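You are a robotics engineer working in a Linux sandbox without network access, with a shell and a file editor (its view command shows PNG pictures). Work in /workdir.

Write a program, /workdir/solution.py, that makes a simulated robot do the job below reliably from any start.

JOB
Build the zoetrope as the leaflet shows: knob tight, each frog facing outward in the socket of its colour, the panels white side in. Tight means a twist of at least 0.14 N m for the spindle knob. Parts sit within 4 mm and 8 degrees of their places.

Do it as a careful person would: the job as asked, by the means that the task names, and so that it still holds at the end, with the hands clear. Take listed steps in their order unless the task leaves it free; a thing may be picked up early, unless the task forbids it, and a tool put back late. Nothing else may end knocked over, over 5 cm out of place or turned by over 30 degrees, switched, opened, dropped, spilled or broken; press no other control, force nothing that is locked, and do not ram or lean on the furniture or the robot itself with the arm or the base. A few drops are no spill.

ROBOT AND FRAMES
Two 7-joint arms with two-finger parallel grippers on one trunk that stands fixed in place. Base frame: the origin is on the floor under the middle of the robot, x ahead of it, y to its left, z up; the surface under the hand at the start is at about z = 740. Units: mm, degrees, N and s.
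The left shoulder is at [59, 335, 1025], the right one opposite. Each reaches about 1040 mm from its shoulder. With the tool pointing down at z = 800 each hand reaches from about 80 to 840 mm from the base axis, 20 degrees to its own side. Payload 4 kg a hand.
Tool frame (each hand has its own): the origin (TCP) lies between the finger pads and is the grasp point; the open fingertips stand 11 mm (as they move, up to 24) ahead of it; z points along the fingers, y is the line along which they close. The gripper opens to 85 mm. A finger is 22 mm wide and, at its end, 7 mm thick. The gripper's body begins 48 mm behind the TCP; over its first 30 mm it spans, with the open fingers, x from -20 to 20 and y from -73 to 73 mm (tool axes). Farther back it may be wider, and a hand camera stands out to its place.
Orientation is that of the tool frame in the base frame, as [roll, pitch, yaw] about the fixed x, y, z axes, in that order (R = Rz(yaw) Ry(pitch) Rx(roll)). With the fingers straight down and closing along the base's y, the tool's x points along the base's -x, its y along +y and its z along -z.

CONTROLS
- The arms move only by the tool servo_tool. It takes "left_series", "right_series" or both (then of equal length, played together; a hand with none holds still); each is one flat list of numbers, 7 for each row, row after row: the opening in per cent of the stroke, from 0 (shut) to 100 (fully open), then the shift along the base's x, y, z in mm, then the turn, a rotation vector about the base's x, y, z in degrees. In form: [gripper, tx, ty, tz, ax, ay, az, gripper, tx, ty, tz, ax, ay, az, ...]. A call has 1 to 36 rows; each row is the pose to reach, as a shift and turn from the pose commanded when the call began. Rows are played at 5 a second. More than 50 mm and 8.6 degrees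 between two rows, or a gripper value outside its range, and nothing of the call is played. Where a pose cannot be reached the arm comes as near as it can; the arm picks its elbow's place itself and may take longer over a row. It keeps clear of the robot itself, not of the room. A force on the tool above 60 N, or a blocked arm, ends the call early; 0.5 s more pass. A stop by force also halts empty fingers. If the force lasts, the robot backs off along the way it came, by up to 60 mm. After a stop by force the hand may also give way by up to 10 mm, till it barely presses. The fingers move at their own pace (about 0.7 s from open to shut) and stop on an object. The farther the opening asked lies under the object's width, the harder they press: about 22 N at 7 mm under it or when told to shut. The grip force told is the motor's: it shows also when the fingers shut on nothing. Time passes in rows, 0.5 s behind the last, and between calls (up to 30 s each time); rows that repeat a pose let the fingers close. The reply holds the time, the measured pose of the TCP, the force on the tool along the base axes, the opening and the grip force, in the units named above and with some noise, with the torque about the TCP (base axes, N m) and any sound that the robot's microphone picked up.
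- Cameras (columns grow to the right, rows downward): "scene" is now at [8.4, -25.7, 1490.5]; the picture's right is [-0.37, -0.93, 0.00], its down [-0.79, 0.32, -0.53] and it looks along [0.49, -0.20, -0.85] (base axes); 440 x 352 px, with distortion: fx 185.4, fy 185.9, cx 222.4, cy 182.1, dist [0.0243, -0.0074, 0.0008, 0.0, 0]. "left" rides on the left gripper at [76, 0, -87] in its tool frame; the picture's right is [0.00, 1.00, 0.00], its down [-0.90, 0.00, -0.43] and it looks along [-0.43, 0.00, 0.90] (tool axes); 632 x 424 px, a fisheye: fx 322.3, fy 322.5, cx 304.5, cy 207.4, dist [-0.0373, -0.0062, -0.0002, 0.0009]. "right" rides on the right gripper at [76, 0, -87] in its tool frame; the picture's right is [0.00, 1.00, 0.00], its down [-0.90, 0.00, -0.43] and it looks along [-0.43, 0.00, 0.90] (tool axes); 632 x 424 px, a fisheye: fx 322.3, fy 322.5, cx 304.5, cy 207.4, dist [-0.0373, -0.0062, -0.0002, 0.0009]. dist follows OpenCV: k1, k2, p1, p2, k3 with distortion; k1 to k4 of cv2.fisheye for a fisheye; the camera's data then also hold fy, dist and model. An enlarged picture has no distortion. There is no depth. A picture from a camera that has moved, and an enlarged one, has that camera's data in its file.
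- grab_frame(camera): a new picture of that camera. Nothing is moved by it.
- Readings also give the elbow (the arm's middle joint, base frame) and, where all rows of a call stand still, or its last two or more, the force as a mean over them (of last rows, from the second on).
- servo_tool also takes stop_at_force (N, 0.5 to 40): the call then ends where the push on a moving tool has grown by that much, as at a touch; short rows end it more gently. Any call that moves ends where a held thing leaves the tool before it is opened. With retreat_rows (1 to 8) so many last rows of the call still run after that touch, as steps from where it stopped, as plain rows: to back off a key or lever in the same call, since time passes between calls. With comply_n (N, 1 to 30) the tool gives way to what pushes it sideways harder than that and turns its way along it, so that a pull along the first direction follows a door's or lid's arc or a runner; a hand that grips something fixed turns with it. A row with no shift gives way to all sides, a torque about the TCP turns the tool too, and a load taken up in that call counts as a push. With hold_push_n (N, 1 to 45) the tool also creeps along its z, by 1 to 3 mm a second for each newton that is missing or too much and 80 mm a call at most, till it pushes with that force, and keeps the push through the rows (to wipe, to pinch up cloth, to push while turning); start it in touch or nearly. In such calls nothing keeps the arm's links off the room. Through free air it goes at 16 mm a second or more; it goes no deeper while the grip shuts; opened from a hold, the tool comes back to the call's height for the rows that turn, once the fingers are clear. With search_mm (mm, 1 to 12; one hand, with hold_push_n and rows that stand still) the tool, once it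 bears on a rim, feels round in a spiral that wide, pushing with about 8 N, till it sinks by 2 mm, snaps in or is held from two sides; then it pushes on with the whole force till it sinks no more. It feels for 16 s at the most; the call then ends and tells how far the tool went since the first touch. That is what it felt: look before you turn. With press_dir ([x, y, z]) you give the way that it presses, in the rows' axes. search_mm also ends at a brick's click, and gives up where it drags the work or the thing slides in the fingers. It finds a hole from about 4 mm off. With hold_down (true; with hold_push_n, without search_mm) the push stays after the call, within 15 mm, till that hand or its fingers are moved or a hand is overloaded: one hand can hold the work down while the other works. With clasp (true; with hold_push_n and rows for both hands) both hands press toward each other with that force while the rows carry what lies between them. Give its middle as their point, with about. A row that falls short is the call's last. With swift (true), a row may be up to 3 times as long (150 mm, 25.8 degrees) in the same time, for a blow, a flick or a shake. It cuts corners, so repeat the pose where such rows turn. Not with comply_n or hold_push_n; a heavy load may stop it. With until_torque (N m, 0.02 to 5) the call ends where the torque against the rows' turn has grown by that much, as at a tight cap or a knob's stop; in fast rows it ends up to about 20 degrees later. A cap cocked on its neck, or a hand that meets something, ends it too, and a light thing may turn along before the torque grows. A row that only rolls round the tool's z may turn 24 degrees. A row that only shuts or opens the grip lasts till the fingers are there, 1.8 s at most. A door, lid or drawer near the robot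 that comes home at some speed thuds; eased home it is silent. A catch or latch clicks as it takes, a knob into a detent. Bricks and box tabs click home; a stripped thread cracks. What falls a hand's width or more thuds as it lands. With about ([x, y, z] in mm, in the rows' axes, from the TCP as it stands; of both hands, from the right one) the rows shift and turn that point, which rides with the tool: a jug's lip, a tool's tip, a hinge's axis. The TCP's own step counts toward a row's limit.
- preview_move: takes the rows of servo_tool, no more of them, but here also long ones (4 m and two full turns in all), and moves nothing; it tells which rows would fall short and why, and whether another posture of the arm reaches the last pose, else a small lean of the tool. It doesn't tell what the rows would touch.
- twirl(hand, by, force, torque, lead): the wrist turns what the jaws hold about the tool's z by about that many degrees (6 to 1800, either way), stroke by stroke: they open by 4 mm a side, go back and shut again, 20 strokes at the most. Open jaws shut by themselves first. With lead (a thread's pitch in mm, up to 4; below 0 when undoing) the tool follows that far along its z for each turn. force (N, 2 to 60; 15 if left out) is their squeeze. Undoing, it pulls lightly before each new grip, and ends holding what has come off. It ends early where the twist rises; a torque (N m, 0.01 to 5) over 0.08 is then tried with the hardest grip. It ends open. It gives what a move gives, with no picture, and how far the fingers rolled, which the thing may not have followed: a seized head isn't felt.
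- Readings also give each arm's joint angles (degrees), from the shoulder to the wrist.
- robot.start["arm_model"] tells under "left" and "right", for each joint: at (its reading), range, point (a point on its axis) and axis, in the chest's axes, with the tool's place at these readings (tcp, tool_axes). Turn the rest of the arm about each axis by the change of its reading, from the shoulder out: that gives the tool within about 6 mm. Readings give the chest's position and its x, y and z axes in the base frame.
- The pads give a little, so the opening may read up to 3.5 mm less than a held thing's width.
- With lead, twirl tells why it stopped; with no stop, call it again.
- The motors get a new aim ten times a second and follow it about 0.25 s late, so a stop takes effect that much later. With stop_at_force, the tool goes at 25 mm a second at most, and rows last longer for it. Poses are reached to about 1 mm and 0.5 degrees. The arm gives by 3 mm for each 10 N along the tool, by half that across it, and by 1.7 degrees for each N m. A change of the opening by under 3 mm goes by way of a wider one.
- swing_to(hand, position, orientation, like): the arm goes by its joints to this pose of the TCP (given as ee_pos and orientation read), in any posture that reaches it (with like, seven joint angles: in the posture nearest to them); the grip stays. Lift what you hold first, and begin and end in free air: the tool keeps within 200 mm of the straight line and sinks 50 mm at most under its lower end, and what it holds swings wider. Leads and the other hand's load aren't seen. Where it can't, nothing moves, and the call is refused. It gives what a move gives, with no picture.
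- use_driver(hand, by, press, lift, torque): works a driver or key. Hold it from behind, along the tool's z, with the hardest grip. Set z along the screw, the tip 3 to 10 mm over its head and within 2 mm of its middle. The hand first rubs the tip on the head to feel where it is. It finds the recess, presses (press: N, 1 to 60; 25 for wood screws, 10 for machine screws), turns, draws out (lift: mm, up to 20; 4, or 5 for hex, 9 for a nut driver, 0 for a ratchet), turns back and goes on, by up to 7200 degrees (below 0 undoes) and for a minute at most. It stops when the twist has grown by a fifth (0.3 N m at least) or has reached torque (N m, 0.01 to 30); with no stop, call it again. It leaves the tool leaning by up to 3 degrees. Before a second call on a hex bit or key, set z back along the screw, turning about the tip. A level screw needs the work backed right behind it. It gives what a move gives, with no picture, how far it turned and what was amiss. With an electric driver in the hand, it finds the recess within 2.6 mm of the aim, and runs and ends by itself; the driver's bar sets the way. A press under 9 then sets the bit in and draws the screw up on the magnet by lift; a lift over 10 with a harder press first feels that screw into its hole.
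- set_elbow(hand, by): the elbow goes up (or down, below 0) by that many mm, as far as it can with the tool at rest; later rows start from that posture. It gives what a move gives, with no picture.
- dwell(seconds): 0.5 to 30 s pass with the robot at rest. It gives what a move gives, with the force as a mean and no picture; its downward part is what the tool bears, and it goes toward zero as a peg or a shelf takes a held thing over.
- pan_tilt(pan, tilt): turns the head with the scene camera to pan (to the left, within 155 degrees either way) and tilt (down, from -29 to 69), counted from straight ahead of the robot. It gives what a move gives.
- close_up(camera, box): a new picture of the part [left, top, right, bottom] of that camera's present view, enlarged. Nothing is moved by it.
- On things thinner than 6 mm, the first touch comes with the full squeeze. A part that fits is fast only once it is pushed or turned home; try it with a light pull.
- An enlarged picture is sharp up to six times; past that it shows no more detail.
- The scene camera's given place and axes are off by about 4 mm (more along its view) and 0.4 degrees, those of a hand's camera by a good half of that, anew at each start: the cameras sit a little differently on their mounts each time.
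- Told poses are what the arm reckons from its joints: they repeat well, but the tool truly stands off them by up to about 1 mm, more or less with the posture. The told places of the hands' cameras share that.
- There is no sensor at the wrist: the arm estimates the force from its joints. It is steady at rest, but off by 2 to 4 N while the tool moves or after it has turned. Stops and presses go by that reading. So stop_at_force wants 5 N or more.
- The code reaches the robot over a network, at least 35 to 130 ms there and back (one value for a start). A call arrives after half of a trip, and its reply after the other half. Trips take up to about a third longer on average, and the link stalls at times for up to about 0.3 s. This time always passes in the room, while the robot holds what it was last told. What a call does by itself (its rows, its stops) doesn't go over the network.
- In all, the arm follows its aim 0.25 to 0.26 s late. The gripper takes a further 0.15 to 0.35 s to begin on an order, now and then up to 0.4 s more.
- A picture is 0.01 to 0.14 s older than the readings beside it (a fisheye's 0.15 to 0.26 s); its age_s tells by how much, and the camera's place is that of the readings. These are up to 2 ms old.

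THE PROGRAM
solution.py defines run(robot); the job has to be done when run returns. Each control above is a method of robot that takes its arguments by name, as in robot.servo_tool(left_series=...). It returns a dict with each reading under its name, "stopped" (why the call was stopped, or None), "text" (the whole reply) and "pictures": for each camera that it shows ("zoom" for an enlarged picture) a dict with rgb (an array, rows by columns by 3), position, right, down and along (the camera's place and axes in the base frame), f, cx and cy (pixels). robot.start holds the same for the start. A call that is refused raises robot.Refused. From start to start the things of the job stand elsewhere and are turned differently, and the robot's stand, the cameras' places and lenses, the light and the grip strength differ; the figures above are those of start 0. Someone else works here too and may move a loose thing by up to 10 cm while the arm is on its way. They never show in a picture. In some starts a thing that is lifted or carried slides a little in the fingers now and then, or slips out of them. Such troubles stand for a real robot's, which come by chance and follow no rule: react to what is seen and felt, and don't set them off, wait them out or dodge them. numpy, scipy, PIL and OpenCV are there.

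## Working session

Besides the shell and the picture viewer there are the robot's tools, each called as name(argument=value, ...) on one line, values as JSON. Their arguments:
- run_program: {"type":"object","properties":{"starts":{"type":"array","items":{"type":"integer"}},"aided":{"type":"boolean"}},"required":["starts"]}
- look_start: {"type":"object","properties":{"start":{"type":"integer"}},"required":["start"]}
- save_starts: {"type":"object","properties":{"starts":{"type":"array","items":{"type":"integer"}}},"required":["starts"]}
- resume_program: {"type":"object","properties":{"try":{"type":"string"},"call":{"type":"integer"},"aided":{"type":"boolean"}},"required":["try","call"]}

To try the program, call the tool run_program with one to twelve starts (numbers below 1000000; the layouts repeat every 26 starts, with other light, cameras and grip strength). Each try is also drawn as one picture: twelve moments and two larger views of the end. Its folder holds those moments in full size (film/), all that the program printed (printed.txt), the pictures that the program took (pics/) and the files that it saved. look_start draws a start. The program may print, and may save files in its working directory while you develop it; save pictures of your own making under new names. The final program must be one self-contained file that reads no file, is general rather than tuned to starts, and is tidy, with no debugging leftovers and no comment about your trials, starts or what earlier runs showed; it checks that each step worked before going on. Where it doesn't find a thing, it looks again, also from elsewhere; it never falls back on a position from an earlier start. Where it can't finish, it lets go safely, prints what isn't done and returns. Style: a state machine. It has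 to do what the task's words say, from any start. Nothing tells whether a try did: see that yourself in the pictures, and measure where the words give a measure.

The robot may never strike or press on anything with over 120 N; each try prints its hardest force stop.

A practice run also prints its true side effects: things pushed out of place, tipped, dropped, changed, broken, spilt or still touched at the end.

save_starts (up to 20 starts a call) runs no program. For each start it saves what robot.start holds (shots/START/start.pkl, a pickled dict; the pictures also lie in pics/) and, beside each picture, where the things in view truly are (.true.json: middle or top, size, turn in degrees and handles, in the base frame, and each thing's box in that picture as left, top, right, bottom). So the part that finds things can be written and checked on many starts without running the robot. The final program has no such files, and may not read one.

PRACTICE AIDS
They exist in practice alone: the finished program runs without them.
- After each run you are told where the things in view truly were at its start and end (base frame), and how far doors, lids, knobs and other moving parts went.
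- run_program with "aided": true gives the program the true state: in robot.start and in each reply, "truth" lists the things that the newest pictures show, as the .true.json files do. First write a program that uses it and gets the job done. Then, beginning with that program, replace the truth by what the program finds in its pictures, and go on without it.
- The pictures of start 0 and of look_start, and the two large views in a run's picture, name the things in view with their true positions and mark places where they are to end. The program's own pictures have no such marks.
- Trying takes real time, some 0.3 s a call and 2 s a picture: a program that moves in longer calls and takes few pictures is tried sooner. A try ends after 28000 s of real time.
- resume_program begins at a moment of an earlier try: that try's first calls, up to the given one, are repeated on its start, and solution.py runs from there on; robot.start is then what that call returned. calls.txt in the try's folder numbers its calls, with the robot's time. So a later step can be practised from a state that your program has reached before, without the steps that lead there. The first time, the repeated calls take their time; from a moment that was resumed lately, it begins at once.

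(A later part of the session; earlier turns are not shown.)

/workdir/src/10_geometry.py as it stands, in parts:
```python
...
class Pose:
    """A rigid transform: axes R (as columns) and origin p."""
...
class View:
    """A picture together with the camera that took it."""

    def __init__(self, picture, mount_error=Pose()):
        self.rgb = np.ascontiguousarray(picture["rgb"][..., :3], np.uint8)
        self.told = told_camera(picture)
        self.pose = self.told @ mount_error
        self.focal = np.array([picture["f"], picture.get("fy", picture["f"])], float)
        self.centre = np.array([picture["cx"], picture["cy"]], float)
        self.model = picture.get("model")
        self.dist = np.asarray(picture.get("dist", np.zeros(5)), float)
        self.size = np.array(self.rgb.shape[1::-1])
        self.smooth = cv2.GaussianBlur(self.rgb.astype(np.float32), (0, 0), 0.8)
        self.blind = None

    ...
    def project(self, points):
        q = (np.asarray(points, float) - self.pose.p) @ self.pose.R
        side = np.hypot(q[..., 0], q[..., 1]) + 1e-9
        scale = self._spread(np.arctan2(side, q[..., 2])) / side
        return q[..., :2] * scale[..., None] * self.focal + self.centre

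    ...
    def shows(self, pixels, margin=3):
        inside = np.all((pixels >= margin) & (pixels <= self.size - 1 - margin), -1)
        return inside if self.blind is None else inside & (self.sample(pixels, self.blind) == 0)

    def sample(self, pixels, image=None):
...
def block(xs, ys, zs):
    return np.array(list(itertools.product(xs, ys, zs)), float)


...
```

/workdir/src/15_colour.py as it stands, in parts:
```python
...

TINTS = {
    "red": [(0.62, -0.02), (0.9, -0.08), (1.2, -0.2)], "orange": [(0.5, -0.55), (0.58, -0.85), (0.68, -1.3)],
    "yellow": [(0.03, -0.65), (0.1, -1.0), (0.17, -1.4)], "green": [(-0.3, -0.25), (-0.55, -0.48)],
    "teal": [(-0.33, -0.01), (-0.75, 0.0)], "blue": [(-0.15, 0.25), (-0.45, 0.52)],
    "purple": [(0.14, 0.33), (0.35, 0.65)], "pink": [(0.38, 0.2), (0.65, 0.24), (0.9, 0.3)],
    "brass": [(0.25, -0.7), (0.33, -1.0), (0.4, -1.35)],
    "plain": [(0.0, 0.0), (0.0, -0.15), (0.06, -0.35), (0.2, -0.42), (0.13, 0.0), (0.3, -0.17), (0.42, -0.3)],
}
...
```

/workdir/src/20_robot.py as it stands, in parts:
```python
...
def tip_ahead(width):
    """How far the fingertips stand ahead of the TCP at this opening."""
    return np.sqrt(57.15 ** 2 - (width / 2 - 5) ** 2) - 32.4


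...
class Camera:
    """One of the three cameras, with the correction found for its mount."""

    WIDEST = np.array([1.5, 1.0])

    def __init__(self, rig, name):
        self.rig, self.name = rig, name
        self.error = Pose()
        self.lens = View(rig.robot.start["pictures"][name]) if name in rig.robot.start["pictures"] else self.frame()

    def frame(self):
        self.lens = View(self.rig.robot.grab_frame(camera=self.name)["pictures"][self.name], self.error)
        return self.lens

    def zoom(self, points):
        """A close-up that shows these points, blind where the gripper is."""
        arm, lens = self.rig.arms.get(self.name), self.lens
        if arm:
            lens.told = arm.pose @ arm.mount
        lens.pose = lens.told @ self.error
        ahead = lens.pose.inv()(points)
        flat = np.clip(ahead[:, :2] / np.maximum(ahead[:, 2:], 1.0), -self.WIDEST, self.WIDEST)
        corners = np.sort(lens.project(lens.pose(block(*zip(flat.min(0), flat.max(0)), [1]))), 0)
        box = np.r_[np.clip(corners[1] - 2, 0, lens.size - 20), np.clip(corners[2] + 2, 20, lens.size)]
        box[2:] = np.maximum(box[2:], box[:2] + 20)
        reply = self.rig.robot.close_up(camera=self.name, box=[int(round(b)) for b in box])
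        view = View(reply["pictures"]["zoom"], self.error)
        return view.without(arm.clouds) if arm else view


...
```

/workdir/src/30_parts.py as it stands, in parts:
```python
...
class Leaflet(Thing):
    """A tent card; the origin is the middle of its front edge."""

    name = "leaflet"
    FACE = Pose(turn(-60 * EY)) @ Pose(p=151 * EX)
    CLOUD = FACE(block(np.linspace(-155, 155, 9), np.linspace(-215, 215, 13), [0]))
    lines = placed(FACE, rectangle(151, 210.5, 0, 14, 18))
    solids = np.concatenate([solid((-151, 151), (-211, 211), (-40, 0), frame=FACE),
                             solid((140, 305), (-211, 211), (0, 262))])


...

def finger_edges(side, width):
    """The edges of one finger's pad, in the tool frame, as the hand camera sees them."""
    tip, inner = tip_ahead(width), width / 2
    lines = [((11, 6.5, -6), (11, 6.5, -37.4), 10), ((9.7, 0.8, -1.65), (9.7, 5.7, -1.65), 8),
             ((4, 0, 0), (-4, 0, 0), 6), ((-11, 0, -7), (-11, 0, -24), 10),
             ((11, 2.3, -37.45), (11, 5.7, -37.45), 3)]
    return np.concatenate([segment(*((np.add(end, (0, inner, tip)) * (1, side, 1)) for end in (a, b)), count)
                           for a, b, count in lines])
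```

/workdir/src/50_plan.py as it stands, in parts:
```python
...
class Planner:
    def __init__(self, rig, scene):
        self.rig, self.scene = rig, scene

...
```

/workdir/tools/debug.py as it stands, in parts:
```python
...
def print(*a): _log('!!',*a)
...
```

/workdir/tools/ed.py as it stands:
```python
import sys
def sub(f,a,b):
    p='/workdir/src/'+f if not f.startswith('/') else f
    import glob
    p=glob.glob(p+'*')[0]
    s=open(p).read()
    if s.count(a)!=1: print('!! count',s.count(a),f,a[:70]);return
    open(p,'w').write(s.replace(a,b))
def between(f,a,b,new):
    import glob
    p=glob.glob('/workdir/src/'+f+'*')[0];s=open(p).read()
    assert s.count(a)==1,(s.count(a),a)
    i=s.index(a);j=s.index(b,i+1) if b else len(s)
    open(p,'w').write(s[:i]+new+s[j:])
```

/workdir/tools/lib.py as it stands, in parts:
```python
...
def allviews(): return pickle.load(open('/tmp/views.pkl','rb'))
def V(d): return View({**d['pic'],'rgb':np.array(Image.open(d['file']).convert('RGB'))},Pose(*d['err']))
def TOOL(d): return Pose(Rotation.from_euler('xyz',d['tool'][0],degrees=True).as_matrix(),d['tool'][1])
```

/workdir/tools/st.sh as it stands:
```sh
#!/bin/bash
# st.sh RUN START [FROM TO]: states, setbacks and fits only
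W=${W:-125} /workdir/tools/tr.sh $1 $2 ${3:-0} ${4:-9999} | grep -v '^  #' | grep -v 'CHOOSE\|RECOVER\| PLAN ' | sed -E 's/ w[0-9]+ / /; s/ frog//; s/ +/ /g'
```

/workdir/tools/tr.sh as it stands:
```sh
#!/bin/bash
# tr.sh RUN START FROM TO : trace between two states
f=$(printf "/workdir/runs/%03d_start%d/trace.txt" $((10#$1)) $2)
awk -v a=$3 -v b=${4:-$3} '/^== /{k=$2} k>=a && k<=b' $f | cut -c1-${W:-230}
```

```bash
cd /workdir/tools && python3 - <<'E'
from ed import *
sub('15','"blue": [(-0.15, 0.25), (-0.45, 0.52)]','"blue": [(-0.16, 0.27), (-0.45, 0.52)]')
sub('15','"plain": [(0.0, 0.0), (0.0, -0.15)','"plain": [(-0.02, 0.03), (0.0, -0.15)')
sub('15','TINTS = {','# Samples of each colour, as View.tints gives them once the camera\'s cast is taken out.\nTINTS = {')
sub('10','''    def __init__(self, picture, mount_error=Pose()):
        self.rgb = np.ascontiguousarray(picture["rgb"][..., :3], np.uint8)
''','''    def __init__(self, picture, mount_error=Pose(), cast=(1.0, 1.0, 1.0)):
        self.rgb = np.minimum(picture["rgb"][..., :3] * np.divide(max(cast), cast) + 0.5, 255).astype(np.uint8)
''')
sub('20','''    """One of the three cameras, with the correction found for its mount."""''','''    """One of the three cameras, with the corrections found for its mount and its colour cast."""''')
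sub('20','self.error = Pose()\n','self.error, self.cast = Pose(), np.ones(3)\n')
sub('20','''["pictures"][self.name], self.error)
        return self.lens
''','''["pictures"][self.name], self.error, self.cast)
        return self.lens

    def balance(self, view, points, colour=(1.0, 1.0, 1.0)):
        """Finds the colour cast from how one of its views shows points of a known colour."""
        pixels = view.project(points)
        seen = view.sample(pixels[view.shows(pixels)])
        seen = seen[(seen.max(1) < 245) & (seen.min(1) > 25)]
        if len(seen) > 20:
            self.cast = np.clip(self.cast * np.median(seen / seen[:, 1:2], 0) / colour, (0.9, 1, 0.7), (1.35, 1, 1.1))
''')
sub('20','View(reply["pictures"]["zoom"], self.error)','View(reply["pictures"]["zoom"], self.error, self.cast)')
sub('30','''    name = "leaflet"
''','''    name = "leaflet"
    PAPER = (1.01, 1.0, 0.96)
''')
sub('30','''def finger_edges(side, width):''','''def pad_points(width):
    """Points on the grey sides of the fingers' pads that face the hand camera, in the tool frame."""
    across = width / 2 + np.arange(2, 6)
    return block([11], np.r_[across, -across], tip_ahead(width) - np.arange(10, 34, 2))


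def finger_edges(side, width):''')
E
cat > w5.py <<'E'
from lib import *
for d in allviews():
    if d['name']=='PREPARE' and d['run']==20:
        v=V(d);c=v.sample(v.project(TOOL(d)(pad_points(d['tool'][2]))));print(d['start'],d['cam'][0],np.log(np.median(c/c[:,1:2],0))[::2],end=' ' if abs(d['tool'][1][1])<500 or d['cam']=='left' else '\n')
E
python3 w5.py; for s in 0 15; do echo "#### $s"; ./st.sh 20 $s | grep -B3 '^!!' | grep -v '^--' | cut -c1-110 | head -75; done
```

```text
0 l [ 0.07 -0.1 ] 0 l [ 0.08 -0.12] 0 r [ 0.14 -0.19] 0 r [ 0.11 -0.14]
1 l [ 0.09 -0.13] 1 l [ 0.08 -0.12] 1 r [ 0.14 -0.21] 1 r [ 0.12 -0.18]
15 l [ 0.04 -0.09] 15 l [ 0.06 -0.12] 15 r [ 0.15 -0.2 ] 15 r [ 0.13 -0.14]
16 l [ 0.02 -0.04] 16 l [ 0.07 -0.09] 16 r [ 0.05 -0.1 ] 16 r [ 0.04 -0.13]
20 l [ 0.1  -0.11] 20 l [ 0.12 -0.14] 20 r [ 0.12 -0.11] 20 r [ 0.1 -0.1]
24 l [ 0.06 -0.07] 24 l [ 0.1  -0.11] 24 r [ 0.09 -0.11] 24 r [ 0.1  -0.13]
4 l [ 0.17 -0.16] 4 l [ 0.18 -0.2 ] 4 r [ 0.05 -0.08] 4 r [ 0.05 -0.09]
5 l [ 0.13 -0.17] 5 l [ 0.14 -0.16] 5 r [ 0.22 -0.29] 5 r [ 0.13 -0.16]
#### 0
 platter [457.4 -252.9 772.0] y169.2 t0.0 d [-0.2 -0.6 -0. ] 0.4
 refit m1.01 d[ 0.9 -0.5 0.6] r[0.7 0.7 0.8] tip [ 1.6 -1.2 0.6]
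== 67 LOCATE teal right t761.9 [371.9 -85.8 798.8] y17.5 t135.4 m0.74 
!! locate: the teal is not where it was
== 84 RELEASE panel 1 right t865.1 [354.1 -232.8 776.9] y-10.6 t0.2 m0.90 
 platter [458.3 -253.5 772.3] y169.1 t0.0 d [ 0.3 0. -0. ] -0.1
 refit m0.40 d[ 0.6 0.2 -5.3] r[ 0.4 -0.8 -0.4] tip [-0.6 -0.5 -5.3]
!! release: the panel 1 is not seen in its seat
== 108 RELEASE panel 4 right t1004.2 [519.5 -339.2 778.2] y124.2 t1.5 m0.86 
 platter [457.6 -253.2 771.9] y169.5 t0.0 d [-0.1 0.1 -0.1] 0.1
 refit m0.24 d[ 0.1 -0. -2.3] r[0.3 0.6 0.8] tip [ 1. -0.5 -2.3]
!! release: the panel 4 is not seen in its seat
 refit m0.89 d[0.3 0.4 9.4] r[ 0.1 -1.7 0.1] tip [-2.4 0.2 9.4]
== 133 INSERT panel 7 left t1142.9 [560.9 -178.0 799.2] y-145.7 t1.4 m0.85 c0.0 st5 spin0.0
 refit m0.68 d[-0.2 -0.1 -1.1] r[-0. 0.4 0.2] tip [ 0.5 -0. -1.1]
!! insert: the panel 7 ended 5 mm above its seat
 refit m0.99 d[ 0. -0.4 0.1] r[ 0.3 -0.1 0.1] tip [-0.2 -0.9 0.1]
== 136 INSERT panel 7 left t1160.6 [563.2 -180.7 807.3] y-145.9 t0.4 m0.85 c0.0 st5 spin0.0
 refit m0.91 d[ 0. 0.1 -0.8] r[ 0.1 0.7 -0.1] tip [ 1.1 0. -0.9]
!! insert: the panel 7 ended 9 mm above its seat
 refit m0.98 d[-0.1 0.3 -4.9] r[-0.2 -2.4 0.1] tip [-3.8 0.5 -5. ]
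== 139 INSERT panel 7 left t1178.7 [559.6 -178.2 812.6] y-146.5 t2.4 m0.85 c0.0 st5 spin0.0
 refit m0.94 d[ 0.3 -0.3 5.3] r[-0. 2.8 0. ] tip [ 4.8 -0.3 5.1]
!! insert: the panel 7 ended 7 mm above its seat
 refit m0.97 d[0.2 0.1 8.2] r[0. 0.1 0. ] tip [0.4 0. 8.2]
== 147 INSERT panel 8 left t1229.8 [562.9 -182.3 800.2] y-146.4 t0.2 m0.87 c0.0 st5 spin0.0
 refit m0.90 d[-0.1 -0. -0.3] r[0.1 0.1 0.2] tip [ 0.1 -0.1 -0.3]
!! insert: the panel 8 ended 9 mm above its seat
 refit m0.92 d[-0.2 -0.2 -1.4] r[ 0.2 0.7 -0. ] tip [ 0.9 -0.5 -1.4]
== 150 INSERT panel 8 left t1247.5 [564.0 -183.9 808.9] y-146.3 t1.0 m0.87 c0.0 st5 spin0.0
 refit m0.84 d[-0.1 0.1 -0.1] r[0.1 0.3 0.2] tip [ 0.5 0.1 -0.1]
!! insert: the panel 8 ended 10 mm above its seat
 refit m0.95 d[-0.4 0.1 0.6] r[ 0.1 0.2 -0.1] tip [-0. -0. 0.6]
== 153 INSERT panel 8 left t1264.5 [562.7 -183.0 807.3] y-146.5 t0.4 m0.87 c0.0 st5 spin0.0
 refit m0.78 d[ 0.4 -0.3 -3.8] r[-0.1 3.2 0.1] tip [ 5.5 -0.1 -4. ]
!! insert: the panel 8 ended 12 mm above its seat
== 155 SET_ASIDE panel 8 left t1275.6 [550.4 -198.7 789.7] y-146.3 t3.7 m0.87 
 refit m0.96 d[-0.4 -0.2 3.4] r[-0. -4.3 0. ] tip [-7.2 -0.2 3.2]
!! set_aside: the left arm fell short by 4 mm and 1 degrees
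 refit m0.84 d[-0.1 0.2 0.1] r[ 0.2 -0. 0. ] tip [-0.1 -0.2 0.1]
 refit m0.81 d[0.1 0.3 0.3] r[ 0.5 -0.2 -0.2] tip [-0.3 -0.5 0.3]
 refit m0.60 d[ 0. -0.1 -5. ] r[ 0.5 -0.1 1.3] tip [-0.1 -0.9 -5. ]
!! inspect: the panel 5 is not seen in its seat
 platter [458.2 -253.4 772.0] y169.3 t0.0 d [ 0.8 -0.2 0. ] -0.0
 refit m0.78 d[-0.4 0.3 0.8] r[0.7 0.2 0.1] tip [-0.1 -0.8 0.8]
== 172 FINISH right t1379.2 
!! The zoetrope is built.
#### 15
 platter [590.6 -200.9 771.3] y172.3 t0.0 d [ 0.1 -0.1 -0.5] -0.4
 refit m1.00 d[0.7 0.1 0.9] r[-0.8 0.8 -0.6] tip [1.4 0.9 0.9]
== 60 LOCATE blue right t661.1 [480.7 265.8 771.6] y-171.7 t106.7 m0.74 
!! locate: the blue is not where it was
 refit m0.96 d[-0.1 0.1 -0.8] r[ 0. 0. -0.] tip [-0. 0.1 -0.8]
== 67 INSERT blue right t699.9 [642.5 -161.3 802.9] y37.2 t0.4 m0.95 c0.0 st5 spin0.0
 refit m0.95 d[ 0. -0.2 0.5] r[ 0. -0. -0.1] tip [ 0. -0.3 0.5]
!! insert: the blue ended 8 mm above its seat
 platter [590.4 -200.8 771.3] y172.5 t0.0 d [ 0.4 0.3 -0.1] 0.2
 refit m0.96 d[0.1 0.1 1.3] r[-0. -0. 0.7] tip [0.1 0.1 1.3]
== 73 LOCATE teal right t724.8 [407.6 -288.7 805.4] y12.7 t141.2 m0.81 
!! locate: the teal is not where it was
 refit m0.97 d[-0.1 0.1 0.5] r[ 0. -0.7 0.1] tip [-1.3 0. 0.5]
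== 133 INSERT panel 6 left t1097.4 [466.1 -196.3 807.8] y-1.6 t1.0 m0.81 c0.0 st4 spin0.0
 refit m0.95 d[-0.3 0.1 0.3] r[ 0. -0.3 -0. ] tip [-0.7 0. 0.3]
!! insert: the panel 6 ended 8 mm above its seat
 refit m0.91 d[-0.2 -0.2 -1.1] r[-0.1 1.3 0. ] tip [ 1.8 -0.1 -1.1]
== 136 INSERT panel 6 left t1117.0 [463.9 -201.8 808.8] y-1.1 t1.5 m0.81 c0.0 st4 spin0.0
 refit m0.81 d[ 0.6 0. -2.6] r[-0. 3.7 0.2] tip [ 6.6 0.1 -2.8]
!! insert: the panel 6 ended 12 mm above its seat
 refit m0.93 d[-0. -0.1 -0.1] r[-0. 0.7 -0.1] tip [ 1.1 -0. -0.1]
== 139 INSERT panel 6 left t1133.4 [464.4 -200.0 808.1] y-0.6 t0.4 m0.81 c0.0 st4 spin0.0
 refit m0.90 d[ 0.5 -0.1 -3. ] r[-0.1 4.2 0.2] tip [ 7.2 0.1 -3.3]
!! insert: the panel 6 ended 12 mm above its seat
== 148 RELEASE panel 8 left t1191.8 [484.8 -200.9 777.2] y-0.2 t0.1 m0.88 
 platter [590.4 -200.0 771.2] y-0.1 t0.0 d [ 0.2 1.1 -0.4] 0.4
 refit m0.53 d[ 0.2 -0.6 -17.5] r[-0.1 -0.2 1.1] tip [ -0.1 -0.5 -17.5]
!! release: the panel 8 is not seen in its seat
 refit m0.76 d[-0. -0. -0.2] r[-0. 0.1 0. ] tip [-0.2 -0.1 -0.2]
== 153 PICK panel 8 right t1209.0 [482.9 -202.4 767.7] y0.1 t0.9 m0.76 c14.5 st4 spin0.0
 refit m0.78 d[-8.8 2.4 -0. ] r[ 0.2 -0. 0.2] tip [-8.9 2.1 -0. ]
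!! pick: the panel 8 is not where it was
 refit m0.71 d[ 0. -0.1 -0.1] r[ 0. -0. -0.] tip [ 0.1 -0.1 -0.1]
== 158 PICK panel 8 right t1219.2 [483.4 -201.6 767.8] y0.1 t0.6 m0.71 c14.4 st4 spin0.0
 refit m0.77 d[-8.6 3. -0. ] r[ 0. -0. 0.1] tip [-8.6 3. -0. ]
!! pick: the panel 8 is not where it was
 refit m0.76 d[ 0. -0.5 -0.1] r[ 0.3 -0.1 -0.1] tip [-0.1 -0.9 -0.1]
 refit m0.72 d[ 0.1 0.1 -1. ] r[ 0.7 -0.6 -0.3] tip [-0.8 -1. -1.1]
 refit m0.68 d[ 0.1 0. -5. ] r[-0.3 0.5 0.8] tip [ 1. 0.4 -5. ]
!! inspect: the panel 4 is not seen in its seat
 platter [590.2 -201.2 772.0] y0.0 t0.0 d [-0.3 -0. 0.4] -0.1
 refit m0.92 d[ 0.5 0.2 -0.2] r[ 0. -0.2 -0.2] tip [ 0.1 0.2 -0.2]
== 174 FINISH right t1293.1 
!! The zoetrope is built.
```

```bash
cd /workdir/tools && W=150 ./tr.sh 20 0 132 139 | sed -E "s/\{'stop_at_force': ([0-9]+)\}/f\1/; s/\{'stopped': 'stopped in/STOP/" | grep -v ' pic '; python3 replay.py 20 0 135 136 >/dev/null; python3 -c "
from PIL import Image
i=Image.open('/workdir/pics/a.png');print(i.size)"
```

```text
== 132 CARRY panel 7 left t1131.4 w1707 [601.0 161.0 751.1] y0.1 t0.6 m0.85 
  #634 t1138.0 servo l [561.4,-178.0,952.8] [-179.9,-14.7,-55.3] F[-1.7,-1.4,-2.2] T0.19 w3.8 q[32,54,-36,45,29,71,-2]  
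    platter [458.5 -251.7 771.6] y169.6 t0.0 d [-0.5 -0.1  0.9] -0.0
    refit m0.98 d[-0.6  0.2 -3.6] r[ 0.1 -5.4  0. ] tip [-9.4  0.1 -4. ]
  #637 t1140.7 servo l [560.7,-176.9,908.3] [179.9,-20.5,-55.6] F[-1.3,-1.9,-3.3] T0.14 w3.8 q[28,52,-36,61,31,53,-5]  
    platter [458.6 -251.8 771.7] y169.5 t0.0 d [ 0.1 -0.1  0.2] -0.0
    refit m0.89 d[0.3 0.4 9.4] r[ 0.1 -1.7  0.1] tip [-2.4  0.2  9.4]
  #640 t1142.9 servo l [544.3,-188.5,908.2] [179.7,-21.9,-55.1] F[-0.4,-0.2,-4.1] T0.15 w3.8 q[29,51,-35,64,31,50,-9]  
== 133 INSERT panel 7 left t1142.9 w1722 [560.9 -178.0 799.2] y-145.7 t1.4 m0.85 c0.0 st5 spin0.0
  #641 t1143.7 servo l [544.5,-188.3,906.2] [179.8,-21.8,-55.1] F[-0.7,-0.7,0.4] T0.07 w3.8 q[29,51,-35,65,31,49,-9] f7 
  #642 t1144.7 servo l [544.5,-188.4,903.7] [179.8,-21.9,-55.6] F[-0.2,0.0,0.3] T0.0 w3.8 q[29,51,-35,65,31,49,-8] f7 
  #643 t1148.9 servo l [544.6,-189.3,891.5] [180.0,-22.1,-55.5] F[0.3,-0.9,1.4] T-0.13 w3.8 q[29,52,-35,66,33,47,-10] f7 {'stopped':
  #644 t1151.2 servo l [544.9,-188.3,890.8] [179.7,-22.1,-55.5] F[0.0,0.6,2.1] T0.07 w3.8 q[28,52,-35,66,32,47,-9] f7 {'stopped': 's
    refit m0.68 d[-0.2 -0.1 -1.1] r[-0.   0.4  0.2] tip [ 0.5 -0.  -1.1]
!! insert: the panel 7 ended 5 mm above its seat
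== 134 RECOVER panel 7 left t1151.2 w1737 [546.9 -192.5 782.9] y-145.9 t0.7 m0.85 
  #646 t1154.0 servo l [544.4,-188.4,958.2] [179.8,-21.4,-55.1] F[0.2,1.1,-1.9] T-0.07 w3.8 q[29,49,-36,59,29,57,-7]  
== 135 CARRY panel 7 left t1154.0 w1741 [546.9 -192.5 782.9] y-145.9 t0.7 m0.85 
  #648 t1156.4 servo l [561.7,-177.0,957.4] [179.9,-21.5,-55.2] F[-1.0,2.3,0.4] T-0.07 w3.8 q[28,49,-36,58,28,58,-4]  
    platter [458.2 -251.6 771.6] y169.0 t0.0 d [-0.5  0.2 -0.1] -0.5
    refit m0.96 d[ 0.2  0.2 -1.1] r[ 0.1  2.7 -0.2] tip [ 4.6  0.1 -1.2]
  #651 t1158.7 servo l [561.5,-178.6,914.4] [179.8,-18.7,-55.7] F[-1.8,2.2,0.6] T-0.01 w3.8 q[29,53,-36,57,30,58,-4]  
    platter [458.3 -251.8 771.9] y169.0 t0.0 d [ 0.1 -0.2  0.3] -0.0
    refit m0.99 d[ 0.  -0.4  0.1] r[ 0.3 -0.1  0.1] tip [-0.2 -0.9  0.1]
  #654 t1160.6 servo l [544.8,-189.9,907.2] [179.4,-19.1,-56.0] F[0.5,1.4,0.3] T0.04 w3.8 q[30,53,-35,59,30,55,-6]  
== 136 INSERT panel 7 left t1160.6 w1752 [563.2 -180.7 807.3] y-145.9 t0.4 m0.85 c0.0 st5 spin0.0
  #655 t1161.6 servo l [544.7,-190.0,904.7] [179.4,-19.0,-55.5] F[-0.6,-0.3,0.8] T0.11 w3.8 q[30,53,-35,60,30,55,-7] f7 
  #656 t1162.7 servo l [544.9,-188.9,902.1] [179.4,-18.3,-55.5] F[0.4,0.1,-0.5] T-0.18 w3.8 q[30,53,-35,59,30,56,-6] f7 
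  #657 t1166.5 servo l [545.6,-189.6,893.6] [179.4,-19.1,-55.6] F[0.8,0.6,0.5] T-0.14 w3.8 q[30,54,-35,61,31,53,-7] f7 {'stopped': '
  #658 t1169.0 servo l [545.6,-190.1,892.8] [179.8,-19.2,-55.9] F[-0.8,0.6,1.6] T0.04 w3.8 q[30,53,-34,61,31,53,-7] f7 {'stopped': '
    refit m0.91 d[ 0.   0.1 -0.8] r[ 0.1  0.7 -0.1] tip [ 1.1  0.  -0.9]
!! insert: the panel 7 ended 9 mm above its seat
== 137 RECOVER panel 7 left t1169.0 w1766 [548.4 -193.8 786.6] y-146.1 t1.1 m0.85 
  #660 t1172.0 servo l [545.3,-190.2,956.4] [179.4,-18.8,-55.7] F[-0.8,-0.3,-0.3] T-0.04 w3.8 q[31,51,-36,54,28,62,-4]  
== 138 CARRY panel 7 left t1172.0 w1771 [548.4 -193.8 786.6] y-146.1 t1.1 m0.85 
  #662 t1174.3 servo l [562.0,-178.7,955.8] [179.3,-18.2,-55.6] F[1.3,-0.1,0.0] T0.11 w3.8 q[30,52,-35,51,27,64,-1]  
    platter [457.7 -251.9 772.0] y168.6 t0.0 d [-0.6 -0.1  0.1] -0.4
    refit m0.97 d[-0.3  0.2  0.3] r[-0.1 -0.7  0. ] tip [-1.4  0.3  0.3]
  #665 t1176.6 servo l [561.5,-178.6,914.1] [179.4,-18.8,-56.1] F[-1.4,-0.7,1.5] T0.25 w3.8 q[28,53,-36,57,29,57,-3]  
    platter [457.7 -251.8 771.9] y168.6 t0.0 d [ 0.   0.1 -0.1] 0.0
    refit m0.98 d[-0.1  0.3 -4.9] r[-0.2 -2.4  0.1] tip [-3.8  0.5 -5. ]
  #668 t1178.7 servo l [544.2,-190.7,901.8] [179.8,-21.3,-56.1] F[-0.4,-0.6,-0.7] T0.01 w3.8 q[29,52,-35,64,31,50,-7]  
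== 139 INSERT panel 7 left t1178.7 w1782 [559.6 -178.2 812.6] y-146.5 t2.4 m0.85 c0.0 st5 spin0.0
  #669 t1179.6 servo l [545.1,-189.6,899.2] [179.8,-21.2,-56.1] F[0.0,-0.4,-0.6] T0.21 w3.8 q[29,52,-34,64,31,50,-7] f7 
  #670 t1180.6 servo l [546.5,-189.9,896.0] [179.1,-21.3,-55.8] F[0.6,0.1,1.3] T-0.03 w3.8 q[29,52,-35,63,30,50,-7] f7 
  #671 t1183.7 servo l [546.0,-189.9,891.8] [179.3,-21.8,-56.1] F[-0.7,1.1,0.9] T-0.12 w3.8 q[29,52,-34,65,31,48,-7] f7 {'stopped': 
  #672 t1185.9 servo l [545.8,-189.8,891.6] [179.5,-21.3,-56.1] F[0.6,0.6,3.2] T0.05 w3.8 q[29,52,-34,64,31,49,-7] f7 {'stopped': 's
    refit m0.94 d[ 0.3 -0.3  5.3] r[-0.   2.8  0. ] tip [ 4.8 -0.3  5.1]
!! insert: the panel 7 ended 7 mm above its seat
(1518, 1012)
```

View /workdir/pics/a.png

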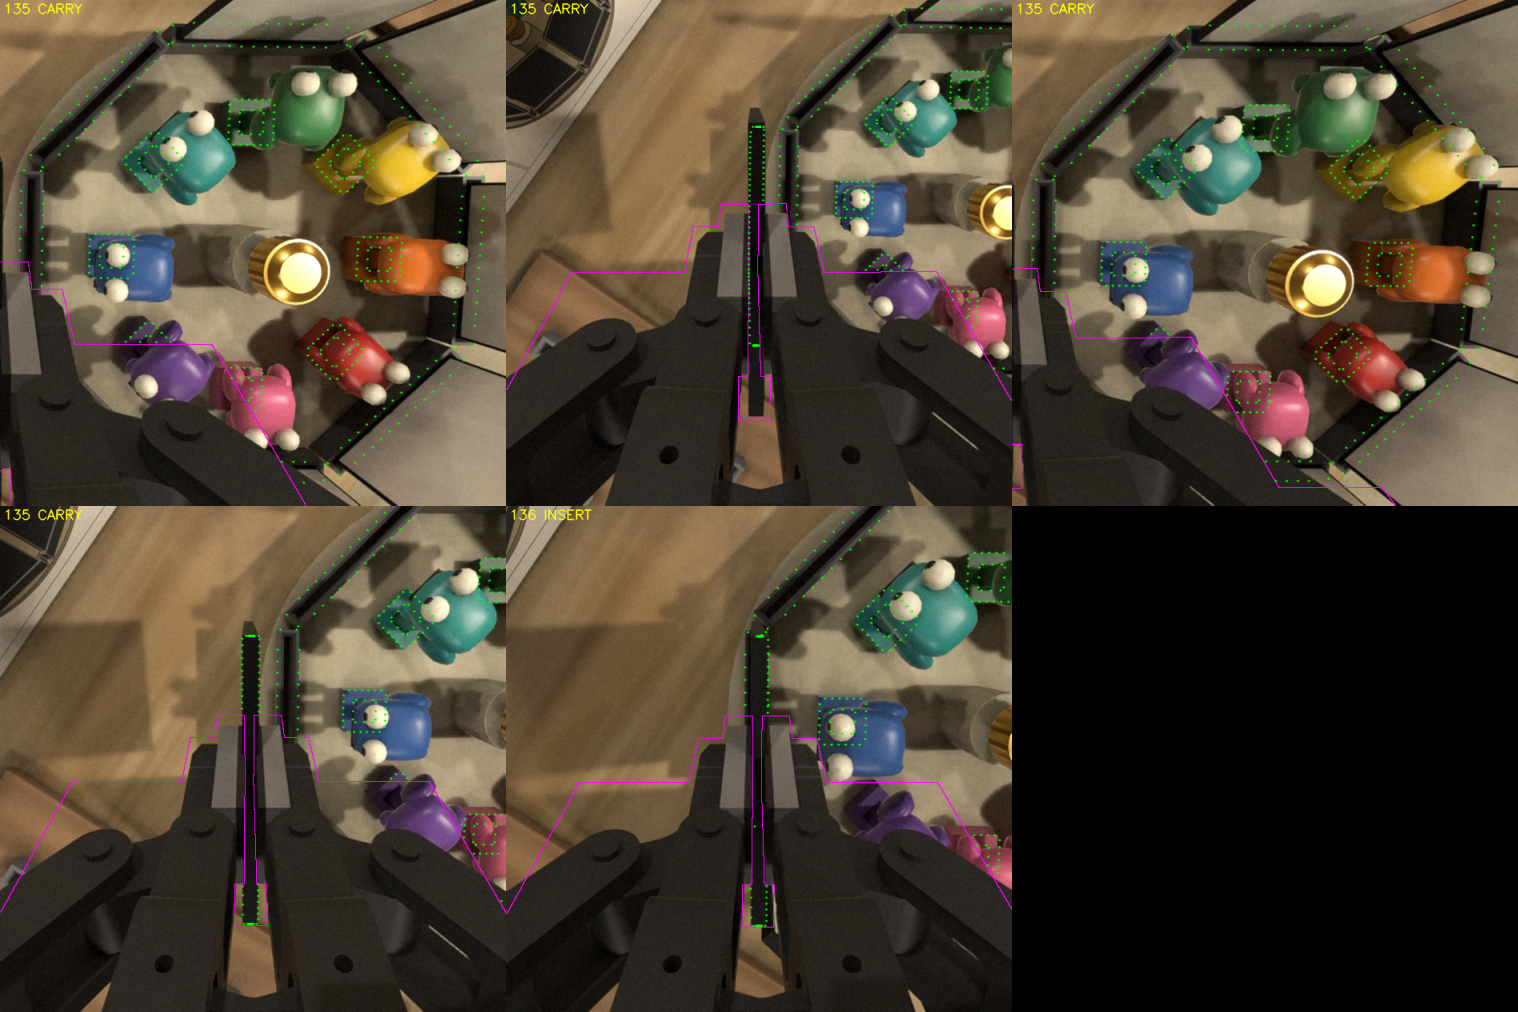

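```bash
cd /workdir/tools && ./st.sh 20 15 141 174 | cut -c1-100 | grep -v '^ platter' | head -70 | tail -52; python3 replay.py 20 15 148 151 153 >/dev/null
```

```text
== 147 INSERT panel 8 left t1184.5 [464.9 -200.7 807.3] y-0.5 t0.2 m0.88 c0.0 st4 spin0.0
 refit m0.77 d[-0. -0.2 -0.4] r[-0. 0.1 0.1] tip [ 0.1 -0.2 -0.4]
== 148 RELEASE panel 8 left t1191.8 [484.8 -200.9 777.2] y-0.2 t0.1 m0.88 
 refit m0.53 d[ 0.2 -0.6 -17.5] r[-0.1 -0.2 1.1] tip [ -0.1 -0.5 -17.5]
!! release: the panel 8 is not seen in its seat
== 151 LOCATE panel 8 right t1198.8 [484.3 -199.4 794.6] y-1.2 t0.2 m0.88 
 refit m0.74 d[-0.3 0. 9.5] r[-0.6 -0.5 0.1] tip [-1.1 1. 9.5]
 refit m0.76 d[-0. -0. -0.2] r[-0. 0.1 0. ] tip [-0.2 -0.1 -0.2]
== 153 PICK panel 8 right t1209.0 [482.9 -202.4 767.7] y0.1 t0.9 m0.76 c14.5 st4 spin0.0
 refit m0.78 d[-8.8 2.4 -0. ] r[ 0.2 -0. 0.2] tip [-8.9 2.1 -0. ]
!! pick: the panel 8 is not where it was
== 156 LOCATE panel 8 right t1216.2 [480.8 -193.6 767.7] y-0.1 t0.7 m0.76 
 refit m0.71 d[-0.1 0. 8.6] r[-0. -0.7 0.1] tip [-1.2 0.1 8.6]
 refit m0.71 d[ 0. -0.1 -0.1] r[ 0. -0. -0.] tip [ 0.1 -0.1 -0.1]
== 158 PICK panel 8 right t1219.2 [483.4 -201.6 767.8] y0.1 t0.6 m0.71 c14.4 st4 spin0.0
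 refit m0.77 d[-8.6 3. -0. ] r[ 0. -0. 0.1] tip [-8.6 3. -0. ]
!! pick: the panel 8 is not where it was
== 161 LOCATE panel 6 left t1224.7 [611.9 159.9 751.5] y-0.4 t0.3 m0.81 
 refit m0.87 d[-0.5 -0.4 0.6] r[ 0.1 -0.4 0.1] tip [ 0. -0.3 0.6]
== 163 PICK panel 6 left t1233.6 [611.9 159.6 751.1] y-0.3 t0.2 m0.87 c11.6 st5 spin0.0
 refit m0.65 d[ 0.4 -0.1 0. ] r[-0. 0.2 -0.3] tip [ 0.8 -0.1 0. ]
== 164 CARRY panel 6 right t1252.8 [612.0 158.9 751.1] y-0.0 t0.4 m0.87 
 refit m0.81 d[-0.1 -0.1 0.2] r[-0.1 -0.5 -0.1] tip [-0.8 0.1 0.2]
 refit m0.79 d[-0.2 -0. -0. ] r[ 0. 0. -0.] tip [-0.1 -0.1 -0. ]
== 165 INSERT panel 6 right t1267.5 [501.3 -291.1 807.5] y45.0 t0.1 m0.87 c0.0 st5 spin0.0
 refit m0.51 d[ 0.1 -0. 4.2] r[ 0. -7. -0.] tip [-11.1 -0. 3.5]
== 166 RELEASE panel 6 right t1274.4 [507.6 -268.3 773.3] y45.1 t7.0 m0.87 
 refit m0.86 d[ 0.2 -0. 0.1] r[ 0.2 -0.5 0.2] tip [-0.5 -0.3 0.1]
== 168 LOCATE panel 8 right t1278.6 [480.3 -193.0 767.9] y0.0 t0.6 m0.71 
 refit m0.90 d[ 0.7 -0.2 -0.1] r[0.1 0.2 0.1] tip [ 1. -0.4 -0.1]
== 170 INSPECT right t1282.5 
 refit m0.96 d[-0. -0.1 -1.2] r[0.2 0.7 0.8] tip [ 0.3 -0.2 -1.2]
 refit m0.88 d[ 0. 0.2 -1. ] r[-0.2 1.1 1. ] tip [ 0.7 0.4 -1. ]
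 refit m0.97 d[ 0.1 -0.1 -0.2] r[-0.1 -0.1 0.8] tip [-0. -0.1 -0.2]
 refit m0.99 d[-0.2 -0.1 0. ] r[ 0.3 -0.8 -0.2] tip [-1. -0.4 0. ]
 refit m0.99 d[-0. 0. -0.7] r[ 0.1 -0.7 0.5] tip [-0.8 -0.1 -0.7]
 refit m0.97 d[-0.3 0.4 -0. ] r[-0.5 -0.6 0.2] tip [-0.9 0.9 -0. ]
 refit m1.04 d[0.1 0.8 0.1] r[-1.4 0.2 -0.2] tip [0.2 1.9 0.1]
 refit m1.00 d[ 0.3 0.1 -1.2] r[-0.5 0. 0.5] tip [ 0.3 0.4 -1.2]
 refit m0.71 d[ 1. -0.1 0.9] r[0.2 0.6 0. ] tip [ 1.9 -0.4 0.9]
 refit m0.76 d[ 0. -0.5 -0.1] r[ 0.3 -0.1 -0.1] tip [-0.1 -0.9 -0.1]
 refit m0.72 d[ 0.1 0.1 -1. ] r[ 0.7 -0.6 -0.3] tip [-0.8 -1. -1.1]
 refit m0.68 d[ 0.1 0. -5. ] r[-0.3 0.5 0.8] tip [ 1. 0.4 -5. ]
!! inspect: the panel 4 is not seen in its seat
 refit m0.74 d[ 0.1 -0.6 -1.5] r[-0.3 -0. 0. ] tip [ 0.1 -0.1 -1.5]
 refit m0.80 d[ 0.5 -0.2 -0.8] r[0.6 0.3 0.1] tip [ 1. -1.1 -0.8]
 refit m0.73 d[ 0.4 -0.1 -0.6] r[-0.4 0.3 -0.1] tip [ 0.9 0.5 -0.6]
 refit m0.82 d[ 0. -0.2 -0. ] r[-0.1 0.9 0.1] tip [ 1.5 -0.1 -0.1]
== 172 LOCATE panel 4 right t1286.2 [666.5 -276.4 782.6] y134.3 t0.6 m0.85 
 refit m0.92 d[ 0.5 0.2 -0.2] r[ 0. -0.2 -0.2] tip [ 0.1 0.2 -0.2]
== 174 FINISH right t1293.1 
!! The zoetrope is built.
```

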